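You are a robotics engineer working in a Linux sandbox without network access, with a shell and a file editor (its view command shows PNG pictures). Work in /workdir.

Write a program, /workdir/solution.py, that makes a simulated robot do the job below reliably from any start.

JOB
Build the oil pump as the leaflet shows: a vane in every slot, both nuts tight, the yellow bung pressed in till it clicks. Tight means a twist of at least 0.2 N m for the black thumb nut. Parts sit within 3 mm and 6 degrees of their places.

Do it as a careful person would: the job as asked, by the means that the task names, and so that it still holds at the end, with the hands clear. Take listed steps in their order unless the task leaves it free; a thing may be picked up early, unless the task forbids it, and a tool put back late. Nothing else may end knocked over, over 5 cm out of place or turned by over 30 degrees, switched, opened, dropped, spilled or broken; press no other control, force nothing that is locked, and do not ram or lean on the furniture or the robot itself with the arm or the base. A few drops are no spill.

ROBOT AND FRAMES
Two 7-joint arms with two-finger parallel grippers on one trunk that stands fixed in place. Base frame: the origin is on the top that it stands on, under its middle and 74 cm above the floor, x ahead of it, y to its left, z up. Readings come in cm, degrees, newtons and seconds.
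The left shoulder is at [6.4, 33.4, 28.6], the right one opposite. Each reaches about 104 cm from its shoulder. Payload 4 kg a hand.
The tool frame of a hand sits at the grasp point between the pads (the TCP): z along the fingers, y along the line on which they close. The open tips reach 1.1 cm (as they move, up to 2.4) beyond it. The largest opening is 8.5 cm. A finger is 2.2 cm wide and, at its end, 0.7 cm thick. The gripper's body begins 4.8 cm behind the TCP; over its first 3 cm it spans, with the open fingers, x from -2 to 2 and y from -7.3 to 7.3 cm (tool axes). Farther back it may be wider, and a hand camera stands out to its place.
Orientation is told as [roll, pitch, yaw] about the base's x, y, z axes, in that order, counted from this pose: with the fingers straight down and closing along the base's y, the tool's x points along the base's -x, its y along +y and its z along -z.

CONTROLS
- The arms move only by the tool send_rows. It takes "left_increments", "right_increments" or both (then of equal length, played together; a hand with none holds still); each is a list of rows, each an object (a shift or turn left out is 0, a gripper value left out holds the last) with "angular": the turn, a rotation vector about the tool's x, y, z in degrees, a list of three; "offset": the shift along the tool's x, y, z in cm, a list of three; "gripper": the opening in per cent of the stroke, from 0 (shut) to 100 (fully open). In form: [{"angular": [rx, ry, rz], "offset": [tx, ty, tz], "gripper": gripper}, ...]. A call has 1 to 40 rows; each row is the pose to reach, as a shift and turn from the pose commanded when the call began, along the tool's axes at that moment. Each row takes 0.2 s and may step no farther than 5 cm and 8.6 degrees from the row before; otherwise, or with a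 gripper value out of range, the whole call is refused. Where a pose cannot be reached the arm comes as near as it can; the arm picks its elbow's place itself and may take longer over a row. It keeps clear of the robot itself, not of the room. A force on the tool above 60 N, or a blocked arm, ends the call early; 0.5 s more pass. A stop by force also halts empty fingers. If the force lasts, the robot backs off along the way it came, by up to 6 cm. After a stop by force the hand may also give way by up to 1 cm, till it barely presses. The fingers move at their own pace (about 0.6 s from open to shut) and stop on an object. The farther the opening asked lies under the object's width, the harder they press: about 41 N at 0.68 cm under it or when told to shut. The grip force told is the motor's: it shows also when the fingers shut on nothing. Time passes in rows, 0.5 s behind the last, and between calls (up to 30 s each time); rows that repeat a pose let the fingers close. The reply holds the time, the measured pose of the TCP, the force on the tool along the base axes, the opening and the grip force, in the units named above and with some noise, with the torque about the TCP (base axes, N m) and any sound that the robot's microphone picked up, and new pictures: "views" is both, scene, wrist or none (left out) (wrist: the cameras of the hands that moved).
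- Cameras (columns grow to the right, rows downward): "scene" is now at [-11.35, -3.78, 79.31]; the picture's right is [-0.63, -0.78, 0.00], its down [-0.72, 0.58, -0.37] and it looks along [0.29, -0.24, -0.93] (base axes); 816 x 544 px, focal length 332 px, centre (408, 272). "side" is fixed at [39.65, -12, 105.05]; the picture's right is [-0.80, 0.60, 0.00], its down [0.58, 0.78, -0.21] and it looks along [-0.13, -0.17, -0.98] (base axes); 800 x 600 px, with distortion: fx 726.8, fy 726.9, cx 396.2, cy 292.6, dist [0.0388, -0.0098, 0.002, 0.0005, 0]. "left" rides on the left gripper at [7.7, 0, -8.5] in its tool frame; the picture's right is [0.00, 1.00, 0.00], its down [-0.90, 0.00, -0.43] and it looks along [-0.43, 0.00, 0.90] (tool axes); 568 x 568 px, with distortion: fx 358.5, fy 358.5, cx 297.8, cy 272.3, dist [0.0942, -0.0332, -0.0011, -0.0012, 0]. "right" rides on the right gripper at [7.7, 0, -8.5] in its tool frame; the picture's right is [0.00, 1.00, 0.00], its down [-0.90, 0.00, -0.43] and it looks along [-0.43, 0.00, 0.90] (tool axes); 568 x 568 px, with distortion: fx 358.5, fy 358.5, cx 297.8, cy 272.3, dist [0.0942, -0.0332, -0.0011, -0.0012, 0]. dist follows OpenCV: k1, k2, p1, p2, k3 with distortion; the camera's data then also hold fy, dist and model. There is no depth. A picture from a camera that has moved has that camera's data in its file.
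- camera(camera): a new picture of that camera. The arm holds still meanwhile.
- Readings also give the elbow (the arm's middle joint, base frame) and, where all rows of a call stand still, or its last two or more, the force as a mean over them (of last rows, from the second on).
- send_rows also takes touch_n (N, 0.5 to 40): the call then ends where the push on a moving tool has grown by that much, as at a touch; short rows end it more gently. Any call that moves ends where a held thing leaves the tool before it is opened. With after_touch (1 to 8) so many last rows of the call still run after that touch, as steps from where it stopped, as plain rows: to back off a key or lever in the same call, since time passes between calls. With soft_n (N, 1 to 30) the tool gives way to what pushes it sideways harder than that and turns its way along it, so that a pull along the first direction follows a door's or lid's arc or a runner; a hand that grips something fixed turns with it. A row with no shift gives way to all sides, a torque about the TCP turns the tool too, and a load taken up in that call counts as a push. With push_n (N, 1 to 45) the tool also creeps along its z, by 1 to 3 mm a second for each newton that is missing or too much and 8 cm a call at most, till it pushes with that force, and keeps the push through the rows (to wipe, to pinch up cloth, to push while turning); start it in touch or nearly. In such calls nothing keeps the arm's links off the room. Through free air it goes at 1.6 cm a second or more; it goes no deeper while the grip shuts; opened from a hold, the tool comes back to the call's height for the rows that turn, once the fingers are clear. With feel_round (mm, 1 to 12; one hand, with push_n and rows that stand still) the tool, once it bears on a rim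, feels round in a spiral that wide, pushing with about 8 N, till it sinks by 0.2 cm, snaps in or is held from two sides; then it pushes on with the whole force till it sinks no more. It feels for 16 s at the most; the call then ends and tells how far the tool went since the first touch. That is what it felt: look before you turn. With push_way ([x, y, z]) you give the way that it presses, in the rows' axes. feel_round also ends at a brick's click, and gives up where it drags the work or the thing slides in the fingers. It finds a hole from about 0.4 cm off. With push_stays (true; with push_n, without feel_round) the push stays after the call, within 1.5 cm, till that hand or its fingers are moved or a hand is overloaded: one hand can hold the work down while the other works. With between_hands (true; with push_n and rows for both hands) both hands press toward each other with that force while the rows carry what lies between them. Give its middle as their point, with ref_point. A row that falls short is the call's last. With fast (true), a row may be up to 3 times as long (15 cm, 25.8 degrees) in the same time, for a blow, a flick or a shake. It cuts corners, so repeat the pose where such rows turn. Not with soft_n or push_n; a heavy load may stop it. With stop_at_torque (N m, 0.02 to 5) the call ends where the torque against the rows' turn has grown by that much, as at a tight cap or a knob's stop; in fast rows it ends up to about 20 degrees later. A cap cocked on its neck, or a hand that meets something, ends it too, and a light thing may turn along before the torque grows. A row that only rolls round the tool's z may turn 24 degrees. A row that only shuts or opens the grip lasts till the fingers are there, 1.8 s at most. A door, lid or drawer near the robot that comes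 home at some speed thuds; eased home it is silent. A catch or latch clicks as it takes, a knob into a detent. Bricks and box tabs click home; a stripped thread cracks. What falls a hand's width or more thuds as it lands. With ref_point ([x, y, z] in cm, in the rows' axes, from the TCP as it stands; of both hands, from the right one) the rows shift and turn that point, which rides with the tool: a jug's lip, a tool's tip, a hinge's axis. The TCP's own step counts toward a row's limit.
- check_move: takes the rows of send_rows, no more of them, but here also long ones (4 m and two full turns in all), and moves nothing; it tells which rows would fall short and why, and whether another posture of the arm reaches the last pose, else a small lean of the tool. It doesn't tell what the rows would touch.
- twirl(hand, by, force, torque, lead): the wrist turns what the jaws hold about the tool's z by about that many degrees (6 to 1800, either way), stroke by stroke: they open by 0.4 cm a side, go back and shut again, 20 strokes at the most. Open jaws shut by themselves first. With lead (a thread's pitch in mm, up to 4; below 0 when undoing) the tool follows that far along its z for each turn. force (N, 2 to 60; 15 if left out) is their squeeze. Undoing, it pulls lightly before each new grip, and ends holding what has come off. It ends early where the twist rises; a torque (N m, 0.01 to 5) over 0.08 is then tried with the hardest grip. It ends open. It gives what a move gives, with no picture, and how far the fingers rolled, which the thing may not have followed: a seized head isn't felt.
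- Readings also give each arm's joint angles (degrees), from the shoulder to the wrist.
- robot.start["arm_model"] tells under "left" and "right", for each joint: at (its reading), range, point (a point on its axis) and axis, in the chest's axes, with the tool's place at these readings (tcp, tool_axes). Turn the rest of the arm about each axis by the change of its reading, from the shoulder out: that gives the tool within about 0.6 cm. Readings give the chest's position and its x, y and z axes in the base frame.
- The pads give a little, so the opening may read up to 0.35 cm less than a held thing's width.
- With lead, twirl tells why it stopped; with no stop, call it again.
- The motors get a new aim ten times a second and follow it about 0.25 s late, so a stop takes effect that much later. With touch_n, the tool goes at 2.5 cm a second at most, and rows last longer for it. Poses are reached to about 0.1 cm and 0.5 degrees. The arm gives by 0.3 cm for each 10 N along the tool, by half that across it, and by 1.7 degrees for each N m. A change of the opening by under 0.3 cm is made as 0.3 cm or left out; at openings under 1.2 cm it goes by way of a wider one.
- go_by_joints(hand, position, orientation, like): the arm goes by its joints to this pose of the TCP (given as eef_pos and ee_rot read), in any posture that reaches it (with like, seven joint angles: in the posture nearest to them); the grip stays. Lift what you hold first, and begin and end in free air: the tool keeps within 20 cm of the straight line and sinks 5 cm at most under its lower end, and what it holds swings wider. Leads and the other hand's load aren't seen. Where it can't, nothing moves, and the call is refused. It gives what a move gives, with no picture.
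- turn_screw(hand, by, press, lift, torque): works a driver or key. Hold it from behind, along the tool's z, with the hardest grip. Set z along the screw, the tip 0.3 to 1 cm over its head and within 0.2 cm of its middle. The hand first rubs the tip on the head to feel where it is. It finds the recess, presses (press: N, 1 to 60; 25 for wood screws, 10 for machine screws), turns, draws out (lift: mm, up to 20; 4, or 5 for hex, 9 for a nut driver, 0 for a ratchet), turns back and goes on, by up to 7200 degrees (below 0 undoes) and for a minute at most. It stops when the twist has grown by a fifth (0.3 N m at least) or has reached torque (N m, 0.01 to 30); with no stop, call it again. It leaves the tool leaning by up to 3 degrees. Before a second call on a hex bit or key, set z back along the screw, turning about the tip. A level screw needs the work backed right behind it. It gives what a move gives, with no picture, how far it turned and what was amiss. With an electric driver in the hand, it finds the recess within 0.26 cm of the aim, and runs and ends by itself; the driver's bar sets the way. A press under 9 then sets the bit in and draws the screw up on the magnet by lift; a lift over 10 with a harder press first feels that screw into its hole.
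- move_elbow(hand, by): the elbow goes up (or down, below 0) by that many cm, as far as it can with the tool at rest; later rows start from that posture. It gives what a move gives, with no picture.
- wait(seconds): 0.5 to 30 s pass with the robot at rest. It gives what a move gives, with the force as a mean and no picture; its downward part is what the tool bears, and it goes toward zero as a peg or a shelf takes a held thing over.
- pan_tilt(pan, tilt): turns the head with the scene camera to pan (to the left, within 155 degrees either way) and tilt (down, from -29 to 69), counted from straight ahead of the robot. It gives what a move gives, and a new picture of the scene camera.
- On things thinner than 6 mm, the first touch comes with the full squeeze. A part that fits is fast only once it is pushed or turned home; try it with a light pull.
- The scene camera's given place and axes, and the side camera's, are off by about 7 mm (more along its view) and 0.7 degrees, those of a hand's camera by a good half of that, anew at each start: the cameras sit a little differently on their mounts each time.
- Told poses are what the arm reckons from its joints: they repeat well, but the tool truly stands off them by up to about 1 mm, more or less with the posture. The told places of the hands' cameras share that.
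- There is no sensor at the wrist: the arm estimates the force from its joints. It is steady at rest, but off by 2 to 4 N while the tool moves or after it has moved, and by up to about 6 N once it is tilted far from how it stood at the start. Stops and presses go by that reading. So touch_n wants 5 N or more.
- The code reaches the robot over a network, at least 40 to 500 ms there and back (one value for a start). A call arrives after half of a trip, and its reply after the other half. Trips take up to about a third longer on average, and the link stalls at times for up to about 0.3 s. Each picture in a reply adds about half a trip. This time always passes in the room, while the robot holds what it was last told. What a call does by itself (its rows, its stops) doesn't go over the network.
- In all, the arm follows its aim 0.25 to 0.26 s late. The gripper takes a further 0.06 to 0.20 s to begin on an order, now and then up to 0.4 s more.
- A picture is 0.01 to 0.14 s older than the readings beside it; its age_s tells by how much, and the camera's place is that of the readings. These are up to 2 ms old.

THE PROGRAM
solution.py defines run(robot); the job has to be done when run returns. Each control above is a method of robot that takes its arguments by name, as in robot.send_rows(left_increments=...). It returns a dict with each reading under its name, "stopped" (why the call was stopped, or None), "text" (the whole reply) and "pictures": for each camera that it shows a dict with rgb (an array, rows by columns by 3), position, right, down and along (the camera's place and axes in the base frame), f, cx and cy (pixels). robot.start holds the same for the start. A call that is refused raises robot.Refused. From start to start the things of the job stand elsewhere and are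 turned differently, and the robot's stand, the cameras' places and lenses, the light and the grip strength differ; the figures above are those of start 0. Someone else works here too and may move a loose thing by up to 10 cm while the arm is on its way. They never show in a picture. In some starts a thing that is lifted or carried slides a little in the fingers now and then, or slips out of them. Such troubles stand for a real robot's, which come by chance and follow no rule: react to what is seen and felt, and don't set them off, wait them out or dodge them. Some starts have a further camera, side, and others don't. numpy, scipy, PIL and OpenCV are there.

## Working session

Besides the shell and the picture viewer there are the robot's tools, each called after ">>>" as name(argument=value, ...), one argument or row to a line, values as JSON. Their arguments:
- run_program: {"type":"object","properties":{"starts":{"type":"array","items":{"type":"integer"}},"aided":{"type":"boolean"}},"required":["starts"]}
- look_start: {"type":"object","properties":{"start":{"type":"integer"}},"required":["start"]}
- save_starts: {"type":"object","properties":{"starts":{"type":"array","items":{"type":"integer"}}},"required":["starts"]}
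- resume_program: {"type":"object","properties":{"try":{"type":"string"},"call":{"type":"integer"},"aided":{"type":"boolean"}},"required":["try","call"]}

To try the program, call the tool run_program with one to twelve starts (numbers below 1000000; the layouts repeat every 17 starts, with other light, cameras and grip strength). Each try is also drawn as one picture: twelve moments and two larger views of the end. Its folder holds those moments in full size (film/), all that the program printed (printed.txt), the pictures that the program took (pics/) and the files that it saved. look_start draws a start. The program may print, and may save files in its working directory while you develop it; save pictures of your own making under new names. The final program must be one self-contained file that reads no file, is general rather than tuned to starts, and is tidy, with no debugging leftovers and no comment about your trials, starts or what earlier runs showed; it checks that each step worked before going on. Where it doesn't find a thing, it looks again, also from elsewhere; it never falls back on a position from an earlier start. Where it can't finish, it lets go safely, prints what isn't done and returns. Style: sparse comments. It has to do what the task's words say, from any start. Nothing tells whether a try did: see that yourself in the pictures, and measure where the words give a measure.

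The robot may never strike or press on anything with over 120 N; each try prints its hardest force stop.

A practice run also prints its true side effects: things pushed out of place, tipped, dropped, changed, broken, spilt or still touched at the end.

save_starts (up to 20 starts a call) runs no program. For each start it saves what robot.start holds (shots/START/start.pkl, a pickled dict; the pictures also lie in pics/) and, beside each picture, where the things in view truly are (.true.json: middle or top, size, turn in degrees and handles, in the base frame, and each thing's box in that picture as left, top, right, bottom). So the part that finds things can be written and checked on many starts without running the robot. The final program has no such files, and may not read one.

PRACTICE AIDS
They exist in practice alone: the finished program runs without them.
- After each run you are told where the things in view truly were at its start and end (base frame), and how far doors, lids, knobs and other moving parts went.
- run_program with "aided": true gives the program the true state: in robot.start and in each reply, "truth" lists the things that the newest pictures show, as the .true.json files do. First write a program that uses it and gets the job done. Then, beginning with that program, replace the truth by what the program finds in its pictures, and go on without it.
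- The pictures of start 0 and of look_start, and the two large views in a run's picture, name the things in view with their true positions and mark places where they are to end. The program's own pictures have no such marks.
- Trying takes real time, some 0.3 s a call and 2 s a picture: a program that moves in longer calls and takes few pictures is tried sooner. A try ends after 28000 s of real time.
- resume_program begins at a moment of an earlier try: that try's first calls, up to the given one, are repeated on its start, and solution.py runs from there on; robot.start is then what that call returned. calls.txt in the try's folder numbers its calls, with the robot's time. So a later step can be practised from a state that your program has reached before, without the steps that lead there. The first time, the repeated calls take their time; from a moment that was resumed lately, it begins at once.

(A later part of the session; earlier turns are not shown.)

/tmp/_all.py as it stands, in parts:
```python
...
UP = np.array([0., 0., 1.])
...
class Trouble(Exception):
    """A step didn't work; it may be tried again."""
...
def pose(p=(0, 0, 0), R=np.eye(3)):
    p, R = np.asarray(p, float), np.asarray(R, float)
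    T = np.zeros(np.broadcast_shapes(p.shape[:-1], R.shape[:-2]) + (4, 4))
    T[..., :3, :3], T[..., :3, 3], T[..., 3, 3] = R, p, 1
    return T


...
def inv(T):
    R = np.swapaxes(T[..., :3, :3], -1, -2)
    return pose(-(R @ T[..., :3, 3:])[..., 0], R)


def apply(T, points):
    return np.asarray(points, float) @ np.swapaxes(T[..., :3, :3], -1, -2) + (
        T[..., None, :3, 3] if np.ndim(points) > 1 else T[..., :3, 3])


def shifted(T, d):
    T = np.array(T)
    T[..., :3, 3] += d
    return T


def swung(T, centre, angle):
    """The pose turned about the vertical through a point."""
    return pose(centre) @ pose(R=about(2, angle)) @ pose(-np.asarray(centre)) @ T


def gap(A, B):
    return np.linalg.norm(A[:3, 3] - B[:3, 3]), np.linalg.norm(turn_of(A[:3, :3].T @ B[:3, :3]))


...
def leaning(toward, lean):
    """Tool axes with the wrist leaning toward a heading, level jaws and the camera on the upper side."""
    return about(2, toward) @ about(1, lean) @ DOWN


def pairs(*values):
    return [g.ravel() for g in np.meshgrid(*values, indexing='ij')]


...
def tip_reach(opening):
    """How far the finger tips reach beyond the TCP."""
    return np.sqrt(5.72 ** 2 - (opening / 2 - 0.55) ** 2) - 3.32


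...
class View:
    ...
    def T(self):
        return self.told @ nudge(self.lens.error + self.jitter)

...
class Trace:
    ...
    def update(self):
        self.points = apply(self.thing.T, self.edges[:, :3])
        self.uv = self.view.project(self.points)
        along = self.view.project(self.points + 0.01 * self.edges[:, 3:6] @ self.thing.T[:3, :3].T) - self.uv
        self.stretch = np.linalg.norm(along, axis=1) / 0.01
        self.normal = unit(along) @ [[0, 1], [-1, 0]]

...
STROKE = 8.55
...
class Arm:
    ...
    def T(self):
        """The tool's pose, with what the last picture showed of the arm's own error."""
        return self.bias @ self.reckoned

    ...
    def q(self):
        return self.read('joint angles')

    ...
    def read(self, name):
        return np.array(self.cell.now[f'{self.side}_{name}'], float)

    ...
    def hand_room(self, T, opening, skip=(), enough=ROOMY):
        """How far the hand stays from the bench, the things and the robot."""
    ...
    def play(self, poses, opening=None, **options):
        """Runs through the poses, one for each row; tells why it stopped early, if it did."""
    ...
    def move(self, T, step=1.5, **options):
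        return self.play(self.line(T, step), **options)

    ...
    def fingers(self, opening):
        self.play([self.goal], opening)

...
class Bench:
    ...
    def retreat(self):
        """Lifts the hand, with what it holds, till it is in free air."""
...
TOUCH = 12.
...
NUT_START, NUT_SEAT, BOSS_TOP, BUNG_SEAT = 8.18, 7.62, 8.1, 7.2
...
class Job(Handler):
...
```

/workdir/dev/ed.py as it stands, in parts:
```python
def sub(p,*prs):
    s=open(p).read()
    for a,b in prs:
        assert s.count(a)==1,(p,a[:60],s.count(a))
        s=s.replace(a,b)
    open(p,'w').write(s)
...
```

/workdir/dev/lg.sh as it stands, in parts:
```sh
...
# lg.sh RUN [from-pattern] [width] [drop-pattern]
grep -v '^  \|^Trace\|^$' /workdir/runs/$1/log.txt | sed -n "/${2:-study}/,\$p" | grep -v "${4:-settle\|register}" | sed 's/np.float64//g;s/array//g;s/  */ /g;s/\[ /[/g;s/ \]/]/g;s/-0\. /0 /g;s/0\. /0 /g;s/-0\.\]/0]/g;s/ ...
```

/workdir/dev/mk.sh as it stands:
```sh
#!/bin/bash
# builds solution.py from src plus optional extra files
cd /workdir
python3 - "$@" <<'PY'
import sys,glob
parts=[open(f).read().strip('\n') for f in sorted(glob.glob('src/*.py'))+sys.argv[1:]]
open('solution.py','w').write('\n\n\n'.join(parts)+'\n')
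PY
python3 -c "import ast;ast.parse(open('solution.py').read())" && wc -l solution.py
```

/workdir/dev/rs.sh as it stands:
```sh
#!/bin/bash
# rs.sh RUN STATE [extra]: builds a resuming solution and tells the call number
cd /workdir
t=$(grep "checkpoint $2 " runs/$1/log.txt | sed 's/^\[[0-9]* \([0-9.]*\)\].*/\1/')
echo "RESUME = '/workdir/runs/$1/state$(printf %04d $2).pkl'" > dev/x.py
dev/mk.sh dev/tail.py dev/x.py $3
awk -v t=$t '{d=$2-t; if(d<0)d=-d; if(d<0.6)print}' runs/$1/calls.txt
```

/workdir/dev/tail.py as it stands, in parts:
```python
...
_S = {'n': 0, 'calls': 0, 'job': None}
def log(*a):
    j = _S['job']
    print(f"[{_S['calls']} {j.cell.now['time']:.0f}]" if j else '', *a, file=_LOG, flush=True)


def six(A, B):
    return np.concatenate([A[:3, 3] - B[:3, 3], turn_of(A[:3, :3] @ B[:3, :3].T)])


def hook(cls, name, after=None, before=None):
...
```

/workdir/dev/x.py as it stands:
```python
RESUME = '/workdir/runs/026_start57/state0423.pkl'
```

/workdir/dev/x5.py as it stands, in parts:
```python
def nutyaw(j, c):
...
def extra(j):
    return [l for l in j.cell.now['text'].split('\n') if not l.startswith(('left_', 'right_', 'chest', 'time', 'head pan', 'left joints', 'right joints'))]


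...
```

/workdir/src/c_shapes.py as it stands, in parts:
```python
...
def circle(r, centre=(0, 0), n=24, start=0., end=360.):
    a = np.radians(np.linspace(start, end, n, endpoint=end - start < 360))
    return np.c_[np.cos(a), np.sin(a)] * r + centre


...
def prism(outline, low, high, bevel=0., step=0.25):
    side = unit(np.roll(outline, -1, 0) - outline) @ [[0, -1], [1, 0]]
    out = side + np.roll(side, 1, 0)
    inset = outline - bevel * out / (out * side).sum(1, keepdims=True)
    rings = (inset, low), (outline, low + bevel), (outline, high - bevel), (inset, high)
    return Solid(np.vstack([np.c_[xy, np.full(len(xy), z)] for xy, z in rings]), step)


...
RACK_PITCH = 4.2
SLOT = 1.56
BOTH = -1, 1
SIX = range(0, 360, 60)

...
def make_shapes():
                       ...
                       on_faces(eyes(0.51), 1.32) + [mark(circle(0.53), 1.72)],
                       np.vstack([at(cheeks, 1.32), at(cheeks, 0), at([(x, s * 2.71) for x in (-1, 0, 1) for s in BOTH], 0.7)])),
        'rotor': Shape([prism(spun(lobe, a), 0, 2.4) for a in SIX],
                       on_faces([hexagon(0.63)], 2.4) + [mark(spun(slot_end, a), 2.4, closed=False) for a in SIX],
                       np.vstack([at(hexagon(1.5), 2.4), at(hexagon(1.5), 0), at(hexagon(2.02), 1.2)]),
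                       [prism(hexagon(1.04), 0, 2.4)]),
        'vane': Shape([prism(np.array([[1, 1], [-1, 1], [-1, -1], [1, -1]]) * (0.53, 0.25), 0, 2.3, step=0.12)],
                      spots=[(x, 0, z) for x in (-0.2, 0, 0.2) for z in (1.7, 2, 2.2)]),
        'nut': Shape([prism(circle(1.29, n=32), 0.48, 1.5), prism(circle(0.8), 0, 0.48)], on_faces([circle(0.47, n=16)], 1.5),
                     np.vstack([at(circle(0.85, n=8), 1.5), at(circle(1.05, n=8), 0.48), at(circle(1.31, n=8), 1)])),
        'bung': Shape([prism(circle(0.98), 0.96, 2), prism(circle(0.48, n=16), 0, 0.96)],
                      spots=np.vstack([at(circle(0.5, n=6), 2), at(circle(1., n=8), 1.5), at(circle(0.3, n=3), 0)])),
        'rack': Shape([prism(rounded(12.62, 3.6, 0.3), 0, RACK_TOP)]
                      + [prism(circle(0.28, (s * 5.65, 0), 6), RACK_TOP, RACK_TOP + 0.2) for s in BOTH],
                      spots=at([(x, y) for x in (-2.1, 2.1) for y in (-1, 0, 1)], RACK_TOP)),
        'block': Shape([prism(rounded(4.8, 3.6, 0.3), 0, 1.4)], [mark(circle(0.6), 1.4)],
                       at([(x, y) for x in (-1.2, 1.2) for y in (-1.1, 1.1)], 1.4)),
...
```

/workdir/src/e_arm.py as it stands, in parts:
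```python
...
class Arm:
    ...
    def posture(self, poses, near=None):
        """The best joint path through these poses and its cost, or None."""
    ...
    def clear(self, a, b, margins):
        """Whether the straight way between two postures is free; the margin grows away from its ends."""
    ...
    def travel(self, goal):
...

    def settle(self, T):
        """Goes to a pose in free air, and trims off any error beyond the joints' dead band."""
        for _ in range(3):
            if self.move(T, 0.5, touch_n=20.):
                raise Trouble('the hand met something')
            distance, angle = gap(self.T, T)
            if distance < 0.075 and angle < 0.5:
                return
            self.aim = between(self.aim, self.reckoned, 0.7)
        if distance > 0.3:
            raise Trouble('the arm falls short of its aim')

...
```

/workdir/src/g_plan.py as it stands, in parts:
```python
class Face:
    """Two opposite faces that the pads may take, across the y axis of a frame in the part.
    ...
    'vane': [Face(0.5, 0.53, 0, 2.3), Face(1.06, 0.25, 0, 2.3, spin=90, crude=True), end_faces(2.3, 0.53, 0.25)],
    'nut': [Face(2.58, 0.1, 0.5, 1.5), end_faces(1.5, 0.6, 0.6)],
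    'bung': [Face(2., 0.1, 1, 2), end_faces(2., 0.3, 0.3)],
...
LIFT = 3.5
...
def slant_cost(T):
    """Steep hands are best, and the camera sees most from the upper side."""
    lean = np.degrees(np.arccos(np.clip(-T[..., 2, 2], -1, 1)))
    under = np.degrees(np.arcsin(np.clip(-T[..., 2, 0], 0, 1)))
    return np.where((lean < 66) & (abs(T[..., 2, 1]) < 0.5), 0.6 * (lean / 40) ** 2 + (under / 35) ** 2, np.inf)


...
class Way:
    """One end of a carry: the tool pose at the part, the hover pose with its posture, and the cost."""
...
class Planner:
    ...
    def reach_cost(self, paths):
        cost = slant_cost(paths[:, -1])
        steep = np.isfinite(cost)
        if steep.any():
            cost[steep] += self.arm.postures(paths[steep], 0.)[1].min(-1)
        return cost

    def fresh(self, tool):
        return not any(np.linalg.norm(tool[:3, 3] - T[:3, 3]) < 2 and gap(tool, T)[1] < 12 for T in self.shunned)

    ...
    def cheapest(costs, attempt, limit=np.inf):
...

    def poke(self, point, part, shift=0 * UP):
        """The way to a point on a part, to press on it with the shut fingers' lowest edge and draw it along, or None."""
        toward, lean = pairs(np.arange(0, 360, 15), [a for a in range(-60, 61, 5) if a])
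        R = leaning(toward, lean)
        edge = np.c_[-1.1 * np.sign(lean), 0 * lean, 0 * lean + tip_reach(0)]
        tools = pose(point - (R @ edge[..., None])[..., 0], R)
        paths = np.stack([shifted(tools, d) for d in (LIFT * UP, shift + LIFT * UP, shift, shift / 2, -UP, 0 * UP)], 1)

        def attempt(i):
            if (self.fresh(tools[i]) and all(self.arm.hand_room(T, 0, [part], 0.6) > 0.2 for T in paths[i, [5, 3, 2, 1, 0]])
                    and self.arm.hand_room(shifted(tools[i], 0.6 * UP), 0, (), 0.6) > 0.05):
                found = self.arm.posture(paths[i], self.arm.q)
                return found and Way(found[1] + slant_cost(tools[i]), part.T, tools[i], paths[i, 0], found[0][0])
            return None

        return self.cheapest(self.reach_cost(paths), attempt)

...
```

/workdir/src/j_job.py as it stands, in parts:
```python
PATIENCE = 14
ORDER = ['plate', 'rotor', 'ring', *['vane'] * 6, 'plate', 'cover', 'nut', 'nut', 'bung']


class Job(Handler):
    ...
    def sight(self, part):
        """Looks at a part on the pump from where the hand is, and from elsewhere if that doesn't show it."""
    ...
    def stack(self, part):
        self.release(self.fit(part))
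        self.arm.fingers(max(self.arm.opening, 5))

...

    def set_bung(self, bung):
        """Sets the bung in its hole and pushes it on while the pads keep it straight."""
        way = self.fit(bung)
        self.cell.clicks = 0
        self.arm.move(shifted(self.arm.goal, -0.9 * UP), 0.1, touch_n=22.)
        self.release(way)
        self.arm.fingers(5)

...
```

```bash
cd /workdir && cat > dev/x7.py <<'EOF'
exec(open('/workdir/dev/x5.py').read().split('def experiment')[0])


def experiment(j):
    a, tool, c, width = j.arm, j.tool, j.c, 2.58
    for op in (3.4, 0, 3.4, 0, 2.58 - 0.6):
        a.fingers(3.4)
        a.move(swung(tool, c, 10))
        a.move(tool)
        a.fingers(op)
        rows = []
        for k in range(1, 13):
            a.play([swung(tool, c, -10 * k + 5), swung(tool, c, -10 * k)])
            rows.append([six(a.T, swung(tool, c, -10 * k))[5], a.read('wrist_torque')[2], a.q[6], bool(j.cell.now['stopped'])])
        rows = np.array(rows)
        log('op', op, a.read('finger_force'), 'lag', rows[:, 0], rows[2:, 0].mean().round(3), 'M', rows[:, 1], rows[2:, 1].mean().round(3), rows[:, 3].sum())
    for way in (UP, tool[:3, 0]):
        a.fingers(3.4)
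        a.move(tool)
        a.fingers(0)
        z0 = a.T[:3, 3] @ way
        rows = []
        for k in range(1, 14):
            s = a.play([shifted(tool, 0.12 * k * way)])
            rows.append([0.12 * k, a.T[:3, 3] @ way - z0, a.read('wrist_force') @ way, a.opening])
            if s or rows[-1][1] > 0.6:
                break
        log('pull', s, '\n', np.array(rows).T)
    a.fingers(3.4)
    a.move(tool)
    log('yaw', nutyaw(j, c))
EOF
dev/rs.sh 028_start57 453 dev/x7.py; tail -3 runs/028_start57/calls.txt
```

```text
2663 solution.py
458 1180.9 s send_rows
456 1175.9 s twirl
457 1176.0 s camera
458 1180.9 s send_rows
```

>>> resume_program(
  try="028_start57",
  call=458,
  aided=true,
)

```text
start 57: the program ran to its end; ended at 1305 s after 107 calls; force stops 0; side effects: none; picture: runs/029_start57/film.png
truly, at the start (base frame, cm): port plate middle [15.0, 77.5, 2.2], turned -90.0 degrees; port plate middle [24.0, 77.5, 2.2], turned -90.0 degrees; pump rotor middle [1.8, 68.9, 1.2], turned -143.0 degrees; cam ring middle [27.7, 54.2, 1.2], turned 167.0 degrees; pump vane middle [16.5, 30.2, 1.8], turned 0.0 degrees; pump vane middle [16.5, 26.0, 1.8], turned 0.0 degrees; pump vane middle [16.5, 21.8, 1.8], turned 0.0 degrees; pump vane middle [24.0, 30.2, 1.8], turned 0.0 degrees; pump vane middle [24.0, 26.0, 1.8], turned 0.0 degrees; pump vane middle [24.0, 21.8, 1.8], turned 0.0 degrees; pump cover middle [9.1, 43.1, 0.9], turned 4.0 degrees; black thumb nut middle [5.7, 53.7, 0.8], turned 25.0 degrees; black thumb nut middle [23.3, 38.8, 0.8], turned 92.0 degrees; priming bung middle [32.9, 21.1, 1.0], turned 144.0 degrees; pump leaflet middle [49.1, 48.3, 13.3], turned -87.0 degrees; pen pot middle [52.0, 13.0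, 4.9], turned -90.0 degrees
truly, at the end (base frame, cm): port plate middle [18.5, 51.0, 6.1], turned 90.0 degrees; port plate middle [18.5, 51.0, 3.1], turned 90.0 degrees; cam ring middle [18.5, 51.0, 4.6], turned -90.0 degrees; pump cover middle [18.5, 51.0, 7.2], turned 90.0 degrees; black thumb nut middle [18.5, 55.0, 8.3], turned -109.0 degrees; black thumb nut middle [18.5, 47.0, 8.3], turned 7.0 degrees; priming bung middle [32.9, 21.1, 1.0], turned 144.0 degrees; pump leaflet middle [49.1, 48.3, 13.3], turned -87.0 degrees; box leaflet middle [44.9, -25.0, 13.3], turned -90.0 degrees; spares box left back ear middle [23.9, -28.2, 0.2], turned to 0.0 degrees (shut 90.0, open 0.0); spares box left lid wing middle [22.9, -37.9, 0.2], turned to 0.0 degrees (shut 90.0, open 0.0); spares box left side middle [23.9, -18.3, 0.2], turned to 0.0 degrees (shut 90.0, open 0.0)
truly, parts that move: spares box left back ear turns from 90 (shut) to 0 (open) degrees: 0 at the start, 0 to 0 on the way, 0 at the end; spares box left lid wing turns from 90 (shut) to 0 (open) degrees: 0 at the start, 0 to 0 on the way, 0 at the end; spares box left side turns from 90 (shut) to 0 (open) degrees: 0 at the start, 0 to 0 on the way, 0 at the end
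```

```bash
cd /workdir && cat runs/029_start57/log.txt | sed 's/np.float64//g' | cut -c1-420
```

```text
[469 1197] op 3.4 0.1 lag [-0.02  0.18  0.08  0.08 -0.22 -0.02  0.08 -0.02 -0.02  0.18 -0.12  0.18] 0.019 M [-0.05 -0.07 -0.12 -0.06 -0.05 -0.03 -0.06 -0.06  0.01 -0.11  0.   -0.05] -0.053 0.0
[485 1216] op 0 31.3 lag [ 0.48  0.28  0.48  0.28  0.08  0.38  0.58  0.38  0.28 -0.02  0.38  0.48] 0.329 M [ 0.05  0.07  0.06  0.12  0.   -0.05 -0.07  0.12  0.19  0.19  0.12  0.06] 0.074 0.0
[501 1237] op 3.4 0.1 lag [-0.02 -0.02  0.18 -0.22  0.08  0.18 -0.02 -0.02  0.08  0.08  0.08 -0.22] 0.019 M [ 0.07  0.   -0.02  0.09 -0.13 -0.14  0.   -0.07 -0.12 -0.07  0.01 -0.04] -0.049 0.0
[517 1257] op 0 32.1 lag [0.28 0.18 0.38 0.68 0.38 0.08 0.58 0.28 0.38 0.28 0.08 0.48] 0.359 M [ 0.16 -0.07  0.1   0.18  0.2   0.12  0.11  0.15  0.12  0.23  0.02  0.  ] 0.123 0.0
[533 1278] op 1.98 18.7 lag [ 0.08  0.18  0.18  0.28  0.28  0.08  0.38  0.08  0.18 -0.02  0.08  0.28] 0.179 M [ 0.02  0.11  0.1   0.    0.    0.16  0.07 -0.11  0.11  0.04 -0.06 -0.05] 0.026 0.0
[547 1293] pull None 
 [[  0.12   0.24   0.36   0.48   0.6    0.72   0.84   0.96   1.08   1.2    1.32]
 [  0.     0.01   0.01   0.01   0.01   0.14   0.23   0.35   0.48   0.59   0.7 ]
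 [ -1.1   -3.9   -6.7   -9.9  -13.4  -15.7  -16.1  -16.2  -16.6  -16.3  -16.3 ]
 [  2.59   2.59   2.59   2.59   2.59   2.59   2.59   2.59   2.59   2.59   2.59]]
[557 1302] pull None 
 [[  0.12   0.24   0.36   0.48   0.6    0.72   0.84]
 [  0.01   0.02   0.02   0.03   0.04   0.5    0.62]
 [ -4.93  -7.44  -7.92 -10.35 -11.85 -18.67 -19.28]
 [  2.59   2.59   2.59   2.59   2.59   2.59   2.59]]
[559 1305] {'name': 'black thumb nut', 'centre': [18.5, 55.0, 8.3], 'size': [2.6, 2.6, 1.5], 'yaw': -109.0, 'tilt': 0, 'foot_top_z': [7.6, 9.1]}
[559 1305] yaw -109.0
[559 1305] end cpu 1 fitted 13
```

```bash
cd /workdir && cat > dev/x8.py <<'EOF'
exec(open('/workdir/dev/x5.py').read().split('def experiment')[0])


def turning(j, T, c, n=6, **k):
    a, rows = j.arm, []
    for i in range(1, n + 1):
        s = a.play([swung(T, c, -10 * i + 5), swung(T, c, -10 * i)], **k)
        rows.append([six(a.T, swung(T, c, -10 * i))[5], a.read('wrist_torque')[2], *(a.read('wrist_force') @ a.T[:3, :3]), a.opening, a.read('finger_force')])
        if s:
            log('stop', s)
            break
    return np.array(rows)[1:].mean(0)


def experiment(j):
    a, tool, c, width = j.arm, j.tool, j.c, 2.58
    top = j.cell.level + NUT_SEAT + 1.5
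    for F in (20, 30, 40):
        a.move(shifted(tool, 2 * UP))
        a.fingers(2.0)
        T = pose([c[0], c[1], top + tip_reach(2.0)], tool[:3, :3])
        a.move(shifted(T, 0.2 * UP), 0.3)
        a.move(shifted(T, -F / 27 * UP), 0.15)
        r = turning(j, a.goal, c)
        a.move(shifted(a.goal, 2.5 * UP), 0.5)
        a.fingers(3.4)
        log('top', F, r, 'yaw', nutyaw(j, c))
EOF
dev/rs.sh 028_start57 453 dev/x8.py
```

```text
2659 solution.py
458 1180.9 s send_rows
```

>>> resume_program(
  try="028_start57",
  call=458,
  aided=true,
)

```text
start 57: the program ran to its end; ended at 1227 s after 37 calls; force stops 0; side effects: none; picture: runs/030_start57/film.png
truly, at the start (base frame, cm): port plate middle [15.0, 77.5, 2.2], turned -90.0 degrees; port plate middle [24.0, 77.5, 2.2], turned -90.0 degrees; pump rotor middle [1.8, 68.9, 1.2], turned -143.0 degrees; cam ring middle [27.7, 54.2, 1.2], turned 167.0 degrees; pump vane middle [16.5, 30.2, 1.8], turned 0.0 degrees; pump vane middle [16.5, 26.0, 1.8], turned 0.0 degrees; pump vane middle [16.5, 21.8, 1.8], turned 0.0 degrees; pump vane middle [24.0, 30.2, 1.8], turned 0.0 degrees; pump vane middle [24.0, 26.0, 1.8], turned 0.0 degrees; pump vane middle [24.0, 21.8, 1.8], turned 0.0 degrees; pump cover middle [9.1, 43.1, 0.9], turned 4.0 degrees; black thumb nut middle [5.7, 53.7, 0.8], turned 25.0 degrees; black thumb nut middle [23.3, 38.8, 0.8], turned 92.0 degrees; priming bung middle [32.9, 21.1, 1.0], turned 144.0 degrees; pump leaflet middle [49.1, 48.3, 13.3], turned -87.0 degrees; pen pot middle [52.0, 13.0, 4.9], turned -90.0 degrees
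truly, at the end (base frame, cm): port plate middle [18.5, 51.0, 6.1], turned 90.0 degrees; port plate middle [18.5, 51.0, 3.1], turned 90.0 degrees; cam ring middle [18.5, 51.0, 4.6], turned -90.0 degrees; pump cover middle [18.5, 51.0, 7.2], turned 90.0 degrees; black thumb nut middle [18.5, 55.0, 8.3], turned -107.0 degrees; priming bung middle [32.9, 21.1, 1.0], turned 144.0 degrees; pump leaflet middle [49.1, 48.3, 13.3], turned -87.0 degrees; box leaflet middle [44.9, -25.0, 13.3], turned -90.0 degrees; spares box left back ear middle [23.9, -28.2, 0.2], turned to 0.0 degrees (shut 90.0, open 0.0); spares box left lid wing middle [22.9, -37.9, 0.2], turned to 0.0 degrees (shut 90.0, open 0.0); spares box left side middle [23.9, -18.3, 0.2], turned to 0.0 degrees (shut 90.0, open 0.0)
truly, parts that move: spares box left back ear turns from 90 (shut) to 0 (open) degrees: 0 at the start, 0 to 0 on the way, 0 at the end; spares box left lid wing turns from 90 (shut) to 0 (open) degrees: 0 at the start, 0 to 0 on the way, 0 at the end; spares box left side turns from 90 (shut) to 0 (open) degrees: 0 at the start, 0 to 0 on the way, 0 at the end
```

```bash
cd /workdir && cat runs/030_start57/log.txt | sed 's/np.float64//g' | cut -c1-420
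```

```text
[465 1195] {'name': 'black thumb nut', 'centre': [18.5, 55.0, 8.3], 'size': [2.6, 2.6, 1.5], 'yaw': -107.0, 'tilt': 0, 'foot_top_z': [7.6, 9.1]}
[465 1195] top 20 [  0.24   0.     2.93   1.93 -22.18   2.04   1.72] yaw -107.0
[475 1209]    call send_rows stopped: stopped in row 2 (left hand): the held thing left the tool; the commanded pose is now the measured one [] F [ 0.  -0.5  4.7] M [ 0.14 -0.01 -0.1 ]
[475 1209] stop stopped in row 2 (left hand): the held thing left the tool; the commanded pose is now the measured one
[477 1212] top 30 [  0.2    0.05   0.31   1.68 -27.84   2.09   2.62] yaw -107.0
[485 1224]    call send_rows stopped: stopped in row 2 (left hand): the held thing left the tool; the commanded pose is now the measured one [] F [-0.6 -0.9  4.1] M [ 0.25 -0.13 -0.1 ]
[485 1224] stop stopped in row 2 (left hand): the held thing left the tool; the commanded pose is now the measured one
[487 1227] top 40 [ -5.59   0.04  -1.15   1.73 -29.89   2.11   3.03] yaw -107.0
[487 1227] end cpu 1 fitted 13
```

```bash
cd /workdir && cat > dev/x8.py <<'EOF'
exec(open('/workdir/dev/x5.py').read().split('def experiment')[0])


def experiment(j):
    a, tool, c, width = j.arm, j.tool, j.c, 2.58
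    seat = j.cell.level + NUT_SEAT
    a.move(shifted(tool, 3 * UP))
    a.fingers(STROKE)
    u = tool[:3, 1]
    t = np.cross(u, UP)
    T = pose(np.array([c[0], c[1], seat + 0.6 + tip_reach(STROKE)]) - (STROKE / 2 - 1.29 - 0.2) * u - 0.8 * t, tool[:3, :3])
    log('room', a.hand_room(T, STROKE), u, 'yaw', nutyaw(j, c))
    a.move(shifted(T, 2 * UP))
    for F in (25, 35, 45, 45):
        a.move(T, 0.5)
        f0 = a.read('wrist_force')
        a.play([shifted(T, -0.25 * u)] * 8, push_n=float(F), push_way=(-u @ T[:3, :3]).tolist())
        def rep(tag):
            f = a.read('wrist_force')
            log('  ', tag, 'F', (f @ u).round(1), (f @ t).round(1), f[2], 'f0', f0 @ np.array([u, t, UP]).T, 'pos', six(a.T, T)[:3] @ np.array([u, t, UP]).T, six(a.T, T)[3:], a.opening, extra(j))
        rep('pushed')
        for k in range(2):
            g = a.goal
            a.play([shifted(g, s * t) for s in np.arange(1, 9) * 0.11], push_n=float(F), push_way=(-u @ T[:3, :3]).tolist())
            rep('stroked')
        a.move(shifted(T, 1.6 * t), 0.3)
        rep('off')
        log('F', F, 'yaw', nutyaw(j, c))
EOF
dev/rs.sh 028_start57 453 dev/x8.py
```

```text
2660 solution.py
458 1180.9 s send_rows
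```

>>> resume_program(
  try="028_start57",
  call=458,
  aided=true,
)

```text
start 57: the program ran to its end; ended at 1229 s after 28 calls; force stops 0; side effects: pump nut is still touched; picture: runs/031_start57/film.png
truly, at the start (base frame, cm): port plate middle [15.0, 77.5, 2.2], turned -90.0 degrees; port plate middle [24.0, 77.5, 2.2], turned -90.0 degrees; pump rotor middle [1.8, 68.9, 1.2], turned -143.0 degrees; cam ring middle [27.7, 54.2, 1.2], turned 167.0 degrees; pump vane middle [16.5, 30.2, 1.8], turned 0.0 degrees; pump vane middle [16.5, 26.0, 1.8], turned 0.0 degrees; pump vane middle [16.5, 21.8, 1.8], turned 0.0 degrees; pump vane middle [24.0, 30.2, 1.8], turned 0.0 degrees; pump vane middle [24.0, 26.0, 1.8], turned 0.0 degrees; pump vane middle [24.0, 21.8, 1.8], turned 0.0 degrees; pump cover middle [9.1, 43.1, 0.9], turned 4.0 degrees; black thumb nut middle [5.7, 53.7, 0.8], turned 25.0 degrees; black thumb nut middle [23.3, 38.8, 0.8], turned 92.0 degrees; priming bung middle [32.9, 21.1, 1.0], turned 144.0 degrees; pump leaflet middle [49.1, 48.3, 13.3], turned -87.0 degrees; pen pot middle [52.0, 13.0, 4.9], turned -90.0 degrees
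truly, at the end (base frame, cm): port plate middle [18.5, 51.0, 6.1], turned 90.0 degrees; port plate middle [18.5, 51.0, 3.1], turned 90.0 degrees; cam ring middle [18.5, 51.0, 4.6], turned -90.0 degrees; pump cover middle [18.5, 51.0, 7.3], turned 90.0 degrees; black thumb nut middle [18.5, 55.0, 8.4], turned 168.0 degrees; black thumb nut middle [18.5, 47.0, 8.3], turned 7.0 degrees; priming bung middle [32.9, 21.1, 1.0], turned 144.0 degrees; box leaflet middle [44.9, -25.0, 13.3], turned -90.0 degrees; pump leaflet middle [49.1, 48.3, 13.3], turned -87.0 degrees; spares box left back ear middle [23.9, -28.2, 0.2], turned to 0.0 degrees (shut 90.0, open 0.0); spares box left lid wing middle [22.9, -37.9, 0.2], turned to 0.0 degrees (shut 90.0, open 0.0); spares box left side middle [23.9, -18.3, 0.2], turned to 0.0 degrees (shut 90.0, open 0.0)
truly, parts that move: spares box left back ear turns from 90 (shut) to 0 (open) degrees: 0 at the start, 0 to 0 on the way, 0 at the end; spares box left lid wing turns from 90 (shut) to 0 (open) degrees: 0 at the start, 0 to 0 on the way, 0 at the end; spares box left side turns from 90 (shut) to 0 (open) degrees: 0 at the start, 0 to 0 on the way, 0 at the end
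```

```bash
cd /workdir && cat runs/031_start57/log.txt | sed 's/np.float64//g' | cut -c1-320
```

```text
[455 1183] {'name': 'black thumb nut', 'centre': [18.5, 55.0, 8.3], 'size': [2.6, 2.6, 1.5], 'yaw': -107.0, 'tilt': 0, 'foot_top_z': [7.6, 9.1]}
[455 1183] room 0.17811501282557884 [0.98 0.17 0.  ] yaw -107.0
[458 1188]    pushed F 25.2 4.0 -1.2 f0 [-0.4   0.54  2.  ] pos [-0.08 -0.01  0.03] [ 0.76 -0.53 -0.62] 8.57 []
[459 1191]    stroked F 23.3 -8.1 -3.9 f0 [-0.4   0.54  2.  ] pos [-0.11  0.09  0.01] [ 1.45 -0.4   0.47] 8.57 []
[460 1193]    stroked F 23.9 -12.3 -0.7 f0 [-0.4   0.54  2.  ] pos [-0.1  0.6  0.2] [ 1.93 -0.81  0.76] 8.57 []
[461 1194]    off F 21.9 -10.9 2.4 f0 [-0.4   0.54  2.  ] pos [-0.07  1.71  0.16] [-0.31 -0.21 -0.52] 8.57 []
[461 1194] F 25 yaw -107.0
[463 1198]    pushed F 33.7 21.3 5.3 f0 [27.21 12.11  7.9 ] pos [-0.09  0.49 -0.01] [-2.22 -0.28 -3.02] 8.57 []
[464 1200]    stroked F 34.0 10.0 2.5 f0 [27.21 12.11  7.9 ] pos [-0.09  0.56 -0.03] [-1.42 -0.28 -1.92] 8.57 []
[465 1202]    stroked F 33.1 -2.7 -0.1 f0 [27.21 12.11  7.9 ] pos [-0.11  0.66 -0.02] [-0.63 -0.16 -0.82] 8.57 []
[466 1204]    off F 27.8 -12.6 -0.9 f0 [27.21 12.11  7.9 ] pos [-0.1   1.11  0.05] [0.56 0.05 0.88] 8.57 []
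[466 1204] F 35 yaw -102.0
[468 1208]    pushed F 45.4 26.2 6.0 f0 [33.83 10.84  4.7 ] pos [-0.13  0.77  0.01] [-1.59 -0.49 -2.92] 8.57 []
[469 1210]    stroked F 43.9 12.2 2.9 f0 [33.83 10.84  4.7 ] pos [-0.13  0.84  0.02] [-0.79 -0.38 -1.72] 8.57 []
[470 1212]    stroked F 44.3 1.5 -0.2 f0 [33.83 10.84  4.7 ] pos [-0.09  0.94  0.01] [-0.08 -0.37 -0.72] 8.57 []
[471 1213]    off F 38.8 -8.4 -0.8 f0 [33.83 10.84  4.7 ] pos [-0.1   1.1   0.03] [ 0.57 -0.05  0.98] 8.57 []
[471 1213] F 45 yaw -100.0
[473 1217]    pushed F -1.0 -11.7 7.4 f0 [44.28 14.92  4.5 ] pos [-2.42 -1.14  0.11] [0.08 0.37 2.08] 8.57 []
[474 1219]    stroked F 0.0 0.5 1.7 f0 [44.28 14.92  4.5 ] pos [-7.25  0.67 -0.19] [-1.23  1.45  1.06] 8.5 []
[475 1222]    call send_rows stopped:  ['left hand out of reach, approached as far as the arm can: row 4 (row 4: joint 4 at its end (1 is at the should'] F [-0.3 -1.7  2.2] M [ 0.46 -0.01 -0.15]
[475 1222]    stroked F -0.6 1.6 2.2 f0 [44.28 14.92  4.5 ] pos [-9.3   0.9   0.02] [-1.18  1.15  1.07] 8.5 ['left hand out of reach, approached as far as the arm can: row 4 (row 4: joint 4 at its end (1 is at the shoulder); short by 0.0 cm and 0.0 degrees)']
[476 1228]    off F -18.3 -2.4 4.0 f0 [44.28 14.92  4.5 ] pos [-0.83  1.84 -0.14] [0.06 0.57 0.38] 8.12 []
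[476 1228] F 45 yaw 168.0
[476 1228] end cpu 0 fitted 13
```

```bash
cd /workdir && cat dev/ed.py && python3 - <<'EOF'
exec(open('dev/ed.py').read())
sub('src/e_arm.py', ('''    def settle(self, T):
''', '''    def strain(self, T):
        """Moves the commanded pose while the hand is held back by what it bears on."""
        if self.move(T, 0.2):
            raise Trouble('the hand was stopped while it pushed')
        self.aim = inv(self.bias) @ T

    def settle(self, T):
'''))
sub('src/g_plan.py', ('''    def poke(self, point, part, shift=0 * UP):
''', '''    def rub(self, nut):
        """The way to set one pad of the wide open hand beside a nut's rim, to press on it and roll it clockwise."""
        toward, lean, side, depth = pairs(np.arange(0, 360, 10), np.arange(-45, 46, 5), BOTH, (0.55, 0.3, 0.05))
        R = leaning(toward, lean)
        out = side[:, None] * R[:, :, 1]
        along = np.cross(out, UP)
        spot = np.c_[0 * side, side * STROKE / 2, tip_reach(STROKE) - depth]
        tools = pose(apply(nut.T, UP) + (RIM + 0.35) * out - 0.55 * along - (R @ spot[..., None])[..., 0], R)
        paths = np.stack([shifted(tools, d) for d in (
            LIFT * UP, 0 * UP, -0.4 * out, 1.4 * along - 0.4 * out, 1.4 * along, -2.5 * out, 3 * along - 2.5 * out)], 1)
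        shallow = 3 * (0.55 - depth)

        def attempt(i):
            least = 0.8
            for T in paths[i, 4::-1] if self.fresh(tools[i]) else ():
                least = min(least, self.arm.hand_room(T, STROKE, [nut], 0.8))
                if least < 0.25:
                    return None
            found = self.fresh(tools[i]) and self.arm.posture(paths[i], self.arm.q)
            return found and Way(found[1] + slant_cost(tools[i]) + shallow[i] + 2 * (0.8 - least), nut.T, tools[i],
                                 paths[i, 0], found[0][0], axes=np.array([out[i], along[i], UP]))

        way = self.cheapest(self.reach_cost(paths) + shallow, attempt)
        if not way:
            raise Trouble('no room to tighten the nut')
        return way

    def poke(self, point, part, shift=0 * UP):
'''))
sub('src/c_shapes.py', ('SLOT = 1.56\n', 'SLOT = 1.56\nRIM = 1.29\n'), ("prism(circle(1.29, n=32), 0.48, 1.5)", "prism(circle(RIM, n=32), 0.48, 1.5)"))
sub('src/g_plan.py', ("'nut': [Face(2.58, 0.1", "'nut': [Face(2 * RIM, 0.1"))
sub('src/j_job.py', ('''    def set_bung(self, bung):
''', '''    def roll(self, way):
        """Presses the pad on the rim and draws it along; gives the greatest twist (N m) that the nut bore."""
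        arm = self.arm
        zero, start = arm.read('wrist_force'), arm.T[:3, 3]
        wanted, twist = np.array([BITE, 0., 0.]), 0.
        for _ in range(45):
            force = way.axes @ (arm.read('wrist_force') - zero)
            moved = way.axes @ (arm.T[:3, 3] - start)
            twist = max(twist, -force[1] * RIM / 100)
            if twist > 1.45 * TIGHT or moved[1] > 1.1 or moved[0] < -1.2 or abs(moved[2]) > 0.5:
                break
            if force[0] > BITE - 4:
                wanted[1] = force[1] - 10
            arm.strain(shifted(arm.goal, np.clip((force - wanted) / 45, -0.35, 0.35) @ way.axes))
        arm.strain(arm.T)
        arm.move(shifted(arm.T, 0.4 * way.axes[0]), 0.2)
        return twist

    def wring(self, nut):
        """Two pads may slip before the nut is tight. One pad of the open hand can be pressed on harder."""
        arm = self.arm
        way = self.planner.rub(nut)
        self.planner.shunned.append(way.tool)
        self.retreat()
        arm.fingers(STROKE)
        arm.travel(way.q)
        self.sight(nut)
        tool, twist = shifted(way.tool, (nut.T - way.part)[:3, 3]), 0.
        for _ in range(3):
            if gap(arm.T, way.hover)[0] > LIFT + 2 or arm.move(tool, 0.5, touch_n=TOUCH):
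                raise Trouble("the pad can't get to the nut's rim")
            before, twist = twist, self.roll(way)
            if twist > 1.35 * TIGHT or 1.15 * TIGHT < twist < before + 0.02:
                break
        arm.move(shifted(arm.goal, LIFT * UP), 0.7)
        if twist < 1.15 * TIGHT:
            raise Trouble(f'the nut bore only {twist:.2f} N m')

    def set_bung(self, bung):
'''), ("PATIENCE = 14\n", "PATIENCE = 14\nTIGHT, BITE = 0.2, 46.\n"))
EOF
cat > dev/x8.py <<'EOF'
exec(open('/workdir/dev/x5.py').read().split('def experiment')[0])
_rows = []
hook(Arm, 'strain', lambda s, r, p, T: _rows.append([*(_S['way'].axes @ s.read('wrist_force')), *(_S['way'].axes @ six(s.T, _S['way'].tool)[:3]), *(_S['way'].axes @ six(T, _S['way'].tool)[:3])]))


def _rolled(j, r, p, way):
    log('roll', round(r, 3), 'zero', p, '\n', np.array(_rows).T.round(1))
    _rows.clear()
    log('   yaw', nutyaw(j, way.part[:3, 3]) if _S.get('truth') else '')


hook(Job, 'roll', _rolled, lambda j, way: _S.update(way=way) or way.axes @ j.arm.read('wrist_force'))
hook(Planner, 'rub', lambda s, w, p, nut: log('rub', round(w.cost, 2), 'lean', round(np.degrees(np.arcsin(w.tool[2, 0]))), w.axes[0], w.q, f'cpu {time.process_time() - p:.1f}'), lambda *a: time.process_time())


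def experiment(j):
    for nut in j.fitted[-2:]:
        j.fitted.remove(nut)
        j.wring(nut)
        j.fitted.append(nut)
EOF
dev/rs.sh 026_start57 423 dev/x8.py
```

```text
def sub(p,*prs):
    s=open(p).read()
    for a,b in prs:
        assert s.count(a)==1,(p,a[:60],s.count(a))
        s=s.replace(a,b)
    open(p,'w').write(s)
def cut(p,a,b,new):
    s=open(p).read();i=s.index(a);j=s.index(b,i) if b else len(s)
    open(p,'w').write(s[:i]+new+s[j:])
2725 solution.py
416 1027.5 s send_rows
```

>>> resume_program(
  try="026_start57",
  call=416,
  aided=true,
)

```text
start 57: the program ran to its end; ended at 1053 s after 24 calls; force stops 0; side effects: pump nut is still touched; picture: runs/032_start57/film.png
truly, at the start (base frame, cm): port plate middle [15.0, 77.5, 2.2], turned -90.0 degrees; port plate middle [24.0, 77.5, 2.2], turned -90.0 degrees; pump rotor middle [1.8, 68.9, 1.2], turned -143.0 degrees; cam ring middle [27.7, 54.2, 1.2], turned 167.0 degrees; pump vane middle [16.5, 30.2, 1.8], turned 0.0 degrees; pump vane middle [16.5, 26.0, 1.8], turned 0.0 degrees; pump vane middle [16.5, 21.8, 1.8], turned 0.0 degrees; pump vane middle [24.0, 30.2, 1.8], turned 0.0 degrees; pump vane middle [24.0, 26.0, 1.8], turned 0.0 degrees; pump vane middle [24.0, 21.8, 1.8], turned 0.0 degrees; pump cover middle [9.1, 43.1, 0.9], turned 4.0 degrees; black thumb nut middle [5.7, 53.7, 0.8], turned 25.0 degrees; black thumb nut middle [23.3, 38.8, 0.8], turned 92.0 degrees; priming bung middle [32.9, 21.1, 1.0], turned 144.0 degrees; pump leaflet middle [49.1, 48.3, 13.3], turned -87.0 degrees; pen pot middle [52.0, 13.0, 4.9], turned -90.0 degrees
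truly, at the end (base frame, cm): port plate middle [18.5, 51.0, 6.1], turned 90.0 degrees; port plate middle [18.5, 51.0, 3.1], turned 90.0 degrees; cam ring middle [18.5, 51.0, 4.6], turned -90.0 degrees; pump cover middle [18.5, 51.0, 7.2], turned 90.0 degrees; black thumb nut middle [18.5, 55.0, 8.3], turned -103.0 degrees; black thumb nut middle [18.5, 47.0, 8.3], turned 6.0 degrees; priming bung middle [32.9, 21.1, 1.0], turned 144.0 degrees; pump leaflet middle [49.1, 48.3, 13.3], turned -87.0 degrees; box leaflet middle [44.9, -25.0, 13.3], turned -90.0 degrees; spares box left back ear middle [23.9, -28.2, 0.2], turned to 0.0 degrees (shut 90.0, open 0.0); spares box left lid wing middle [22.9, -37.9, 0.2], turned to 0.0 degrees (shut 90.0, open 0.0); spares box left side middle [23.9, -18.3, 0.2], turned to 0.0 degrees (shut 90.0, open 0.0)
truly, parts that move: spares box left back ear turns from 90 (shut) to 0 (open) degrees: 0 at the start, 0 to 0 on the way, 0 at the end; spares box left lid wing turns from 90 (shut) to 0 (open) degrees: 0 at the start, 0 to 0 on the way, 0 at the end; spares box left side turns from 90 (shut) to 0 (open) degrees: 0 at the start, 0 to 0 on the way, 0 at the end
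EXC <run_path>.Trouble: the hand was stopped while it pushed
```

```bash
cd /workdir && cat runs/032_start57/log.txt | sed 's/np.float64//g;s/  */ /g' | cut -c1-320
```

```text
[423 1026] rub 0.81 lean 0 [-0.98 -0.17 -0. ] [-55.65 12.72 0. 133.52 0. 33.75 -44.35] cpu 2.3
[426 1032] register [ 0.11 0.02 0.01 0.01 -0.01 0.03]
[426 1032] sight 66 nut True 0.83 [ 0.01 -0.03 -0.04 0.17 -0.02 -0. ] z 7.62
[447 1053] call send_rows stopped: stopped in row 2 (left hand): the arm was blocked (hand on something outside); the commanded pose is now the measured one [] F [-0.8 -0.7 4.2] M [ 0.4 0.2 -0.05]
[447 1053] !! strain Trouble the hand was stopped while it pushed
[447 1053] Traceback (most recent call last):
 File "solution.py", line 2694, in run
 _resume(robot, RESUME)
 ~~~~~~~^^^^^^^^^^^^^^^
 File "solution.py", line 2681, in _resume
 globals().get('experiment', Job.assemble)(j)
 ~~~~~~~~~~~~~~~~~~~~~~~~~~~~~~~~~~~~~~~~~^^^
 File "solution.py", line 2724, in experiment
 j.wring(nut)
 ~~~~~~~^^^^^
 File "solution.py", line 2430, in wring
 before, twist = twist, self.roll(way)
 ~~~~~~~~~^^^^^
 File "solution.py", line 2554, in g
 r = f(self, *a, **k)
 File "solution.py", line 2412, in roll
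 arm.strain(shifted(arm.goal, np.clip((force - wanted) / 45, -0.35, 0.35) @ way.axes))
 ~~~~~~~~~~^^^^^^^^^^^^^^^^^^^^^^^^^^^^^^^^^^^^^^^^^^^^^^^^^^^^^^^^^^^^^^^^^^^^^^^^^^^
 File "solution.py", line 2554, in g
 r = f(self, *a, **k)
 File "solution.py", line 992, in strain
 raise Trouble('the hand was stopped while it pushed')
<run_path>.Trouble: the hand was stopped while it pushed

[447 1053] end cpu 3 fitted 12
```

```bash
cd /workdir && cat >> dev/x8.py <<'EOF'


_roll = Job.roll


def _safe(j, way):
    try:
        return _roll(j, way)
    except Trouble:
        log('\n', np.array(_rows).T.round(1))
        _rows.clear()
        raise


Job.roll = _safe
EOF
dev/rs.sh 026_start57 423 dev/x8.py
```

```text
2740 solution.py
416 1027.5 s send_rows
```

>>> resume_program(
  try="026_start57",
  call=416,
  aided=true,
)

```text
start 57: the program ran to its end; ended at 1052 s after 23 calls; force stops 0; side effects: pump nut is still touched; picture: runs/033_start57/film.png
truly, at the start (base frame, cm): port plate middle [15.0, 77.5, 2.2], turned -90.0 degrees; port plate middle [24.0, 77.5, 2.2], turned -90.0 degrees; pump rotor middle [1.8, 68.9, 1.2], turned -143.0 degrees; cam ring middle [27.7, 54.2, 1.2], turned 167.0 degrees; pump vane middle [16.5, 30.2, 1.8], turned 0.0 degrees; pump vane middle [16.5, 26.0, 1.8], turned 0.0 degrees; pump vane middle [16.5, 21.8, 1.8], turned 0.0 degrees; pump vane middle [24.0, 30.2, 1.8], turned 0.0 degrees; pump vane middle [24.0, 26.0, 1.8], turned 0.0 degrees; pump vane middle [24.0, 21.8, 1.8], turned 0.0 degrees; pump cover middle [9.1, 43.1, 0.9], turned 4.0 degrees; black thumb nut middle [5.7, 53.7, 0.8], turned 25.0 degrees; black thumb nut middle [23.3, 38.8, 0.8], turned 92.0 degrees; priming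 bung middle [32.9, 21.1, 1.0], turned 144.0 degrees; pump leaflet middle [49.1, 48.3, 13.3], turned -87.0 degrees; pen pot middle [52.0, 13.0, 4.9], turned -90.0 degrees
truly, at the end (base frame, cm): port plate middle [18.5, 51.0, 6.1], turned 90.0 degrees; port plate middle [18.5, 51.0, 3.1], turned 90.0 degrees; cam ring middle [18.5, 51.0, 4.6], turned -90.0 degrees; pump cover middle [18.5, 51.0, 7.2], turned 90.0 degrees; black thumb nut middle [18.5, 55.0, 8.3], turned -103.0 degrees; black thumb nut middle [18.5, 47.0, 8.3], turned 6.0 degrees; priming bung middle [32.9, 21.1, 1.0], turned 144.0 degrees; pump leaflet middle [49.1, 48.3, 13.3], turned -87.0 degrees; box leaflet middle [44.9, -25.0, 13.3], turned -90.0 degrees; spares box left back ear middle [23.9, -28.2, 0.2], turned to 0.0 degrees (shut 90.0, open 0.0); spares box left lid wing middle [22.9, -37.9, 0.2], turned to 0.0 degrees (shut 90.0, open 0.0); spares box left side middle [23.9, -18.3, 0.2], turned to 0.0 degrees (shut 90.0, open 0.0)
truly, parts that move: spares box left back ear turns from 90 (shut) to 0 (open) degrees: 0 at the start, 0 to 0 on the way, 0 at the end; spares box left lid wing turns from 90 (shut) to 0 (open) degrees: 0 at the start, 0 to 0 on the way, 0 at the end; spares box left side turns from 90 (shut) to 0 (open) degrees: 0 at the start, 0 to 0 on the way, 0 at the end
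EXC <run_path>.Trouble: the hand was stopped while it pushed
```

```bash
cd /workdir && head -18 runs/033_start57/log.txt | sed 's/np.float64//g' | cut -c1-220
```

```text
[423 1026] rub 0.81 lean 0 [-0.98 -0.17 -0.  ] [-55.65  12.72   0.   133.52   0.    33.75 -44.35] cpu 2.3
[426 1032]    register [ 0.13  0.01  0.02 -0.01 -0.04  0.03]
[426 1032]   sight 66 nut True 0.83 [ 0.01 -0.03 -0.05  0.14 -0.06 -0.  ] z 7.61
[446 1052]    call send_rows stopped: stopped in row 1 (left hand): the arm was blocked (hand on something outside); the commanded pose is now the measured one [] F [-2.2 -1.5  3.4] M [ 0.38 -0.07 -0.1 ]
[446 1052] !! strain Trouble the hand was stopped while it pushed
[446 1052] 
 [[ 1.   4.8 12.9 20.2 26.7 30.4 36.9 40.6 42.5 42.2 40.6 40.7 39.  40.9 39.2 38.5 40.7 39.5]
 [-1.5 -1.2  2.2  2.4  2.9  3.   3.7  3.7  1.4 -2.7 -5.  -5.2 -7.1 -5.8 -7.5 -7.5 -5.8 -7.5]
 [ 2.1  2.7  4.1  5.3  4.9  3.6  5.1  3.7  4.3  5.   2.6  2.2  1.9  2.3  1.6  4.3  2.   1.3]
 [-0.4 -0.5 -0.5 -0.6 -0.6 -0.6 -0.6 -0.6 -0.6 -0.6 -0.6 -0.6 -0.6 -0.6 -0.6 -0.6 -0.6 -0.6]
 [ 0.  -0.1 -0.1 -0.1 -0.  -0.  -0.  -0.  -0.  -0.  -0.   0.   0.  -0.  -0.  -0.  -0.  -0. ]
 [-0.  -0.  -0.1 -0.1 -0.1 -0.1 -0.2 -0.2 -0.2 -0.2 -0.2 -0.2 -0.2 -0.3 -0.3 -0.3 -0.3 -0.3]
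 [-0.3 -0.7 -1.  -1.4 -1.7 -2.1 -2.4 -2.6 -2.7 -2.8 -2.9 -3.  -3.1 -3.2 -3.3 -3.5 -3.6 -3.7]
 [-0.  -0.  -0.1  0.   0.1  0.2  0.3  0.4  0.5  0.7  0.9  1.1  1.2  1.4  1.5  1.6  1.8  1.9]
 [-0.1 -0.1 -0.1 -0.1 -0.   0.   0.   0.1  0.1  0.1  0.2  0.2  0.2  0.1  0.1  0.1  0.1  0.1]]
[446 1052] Traceback (most recent call last):
  File "solution.py", line 2694, in run
    _resume(robot, RESUME)
```

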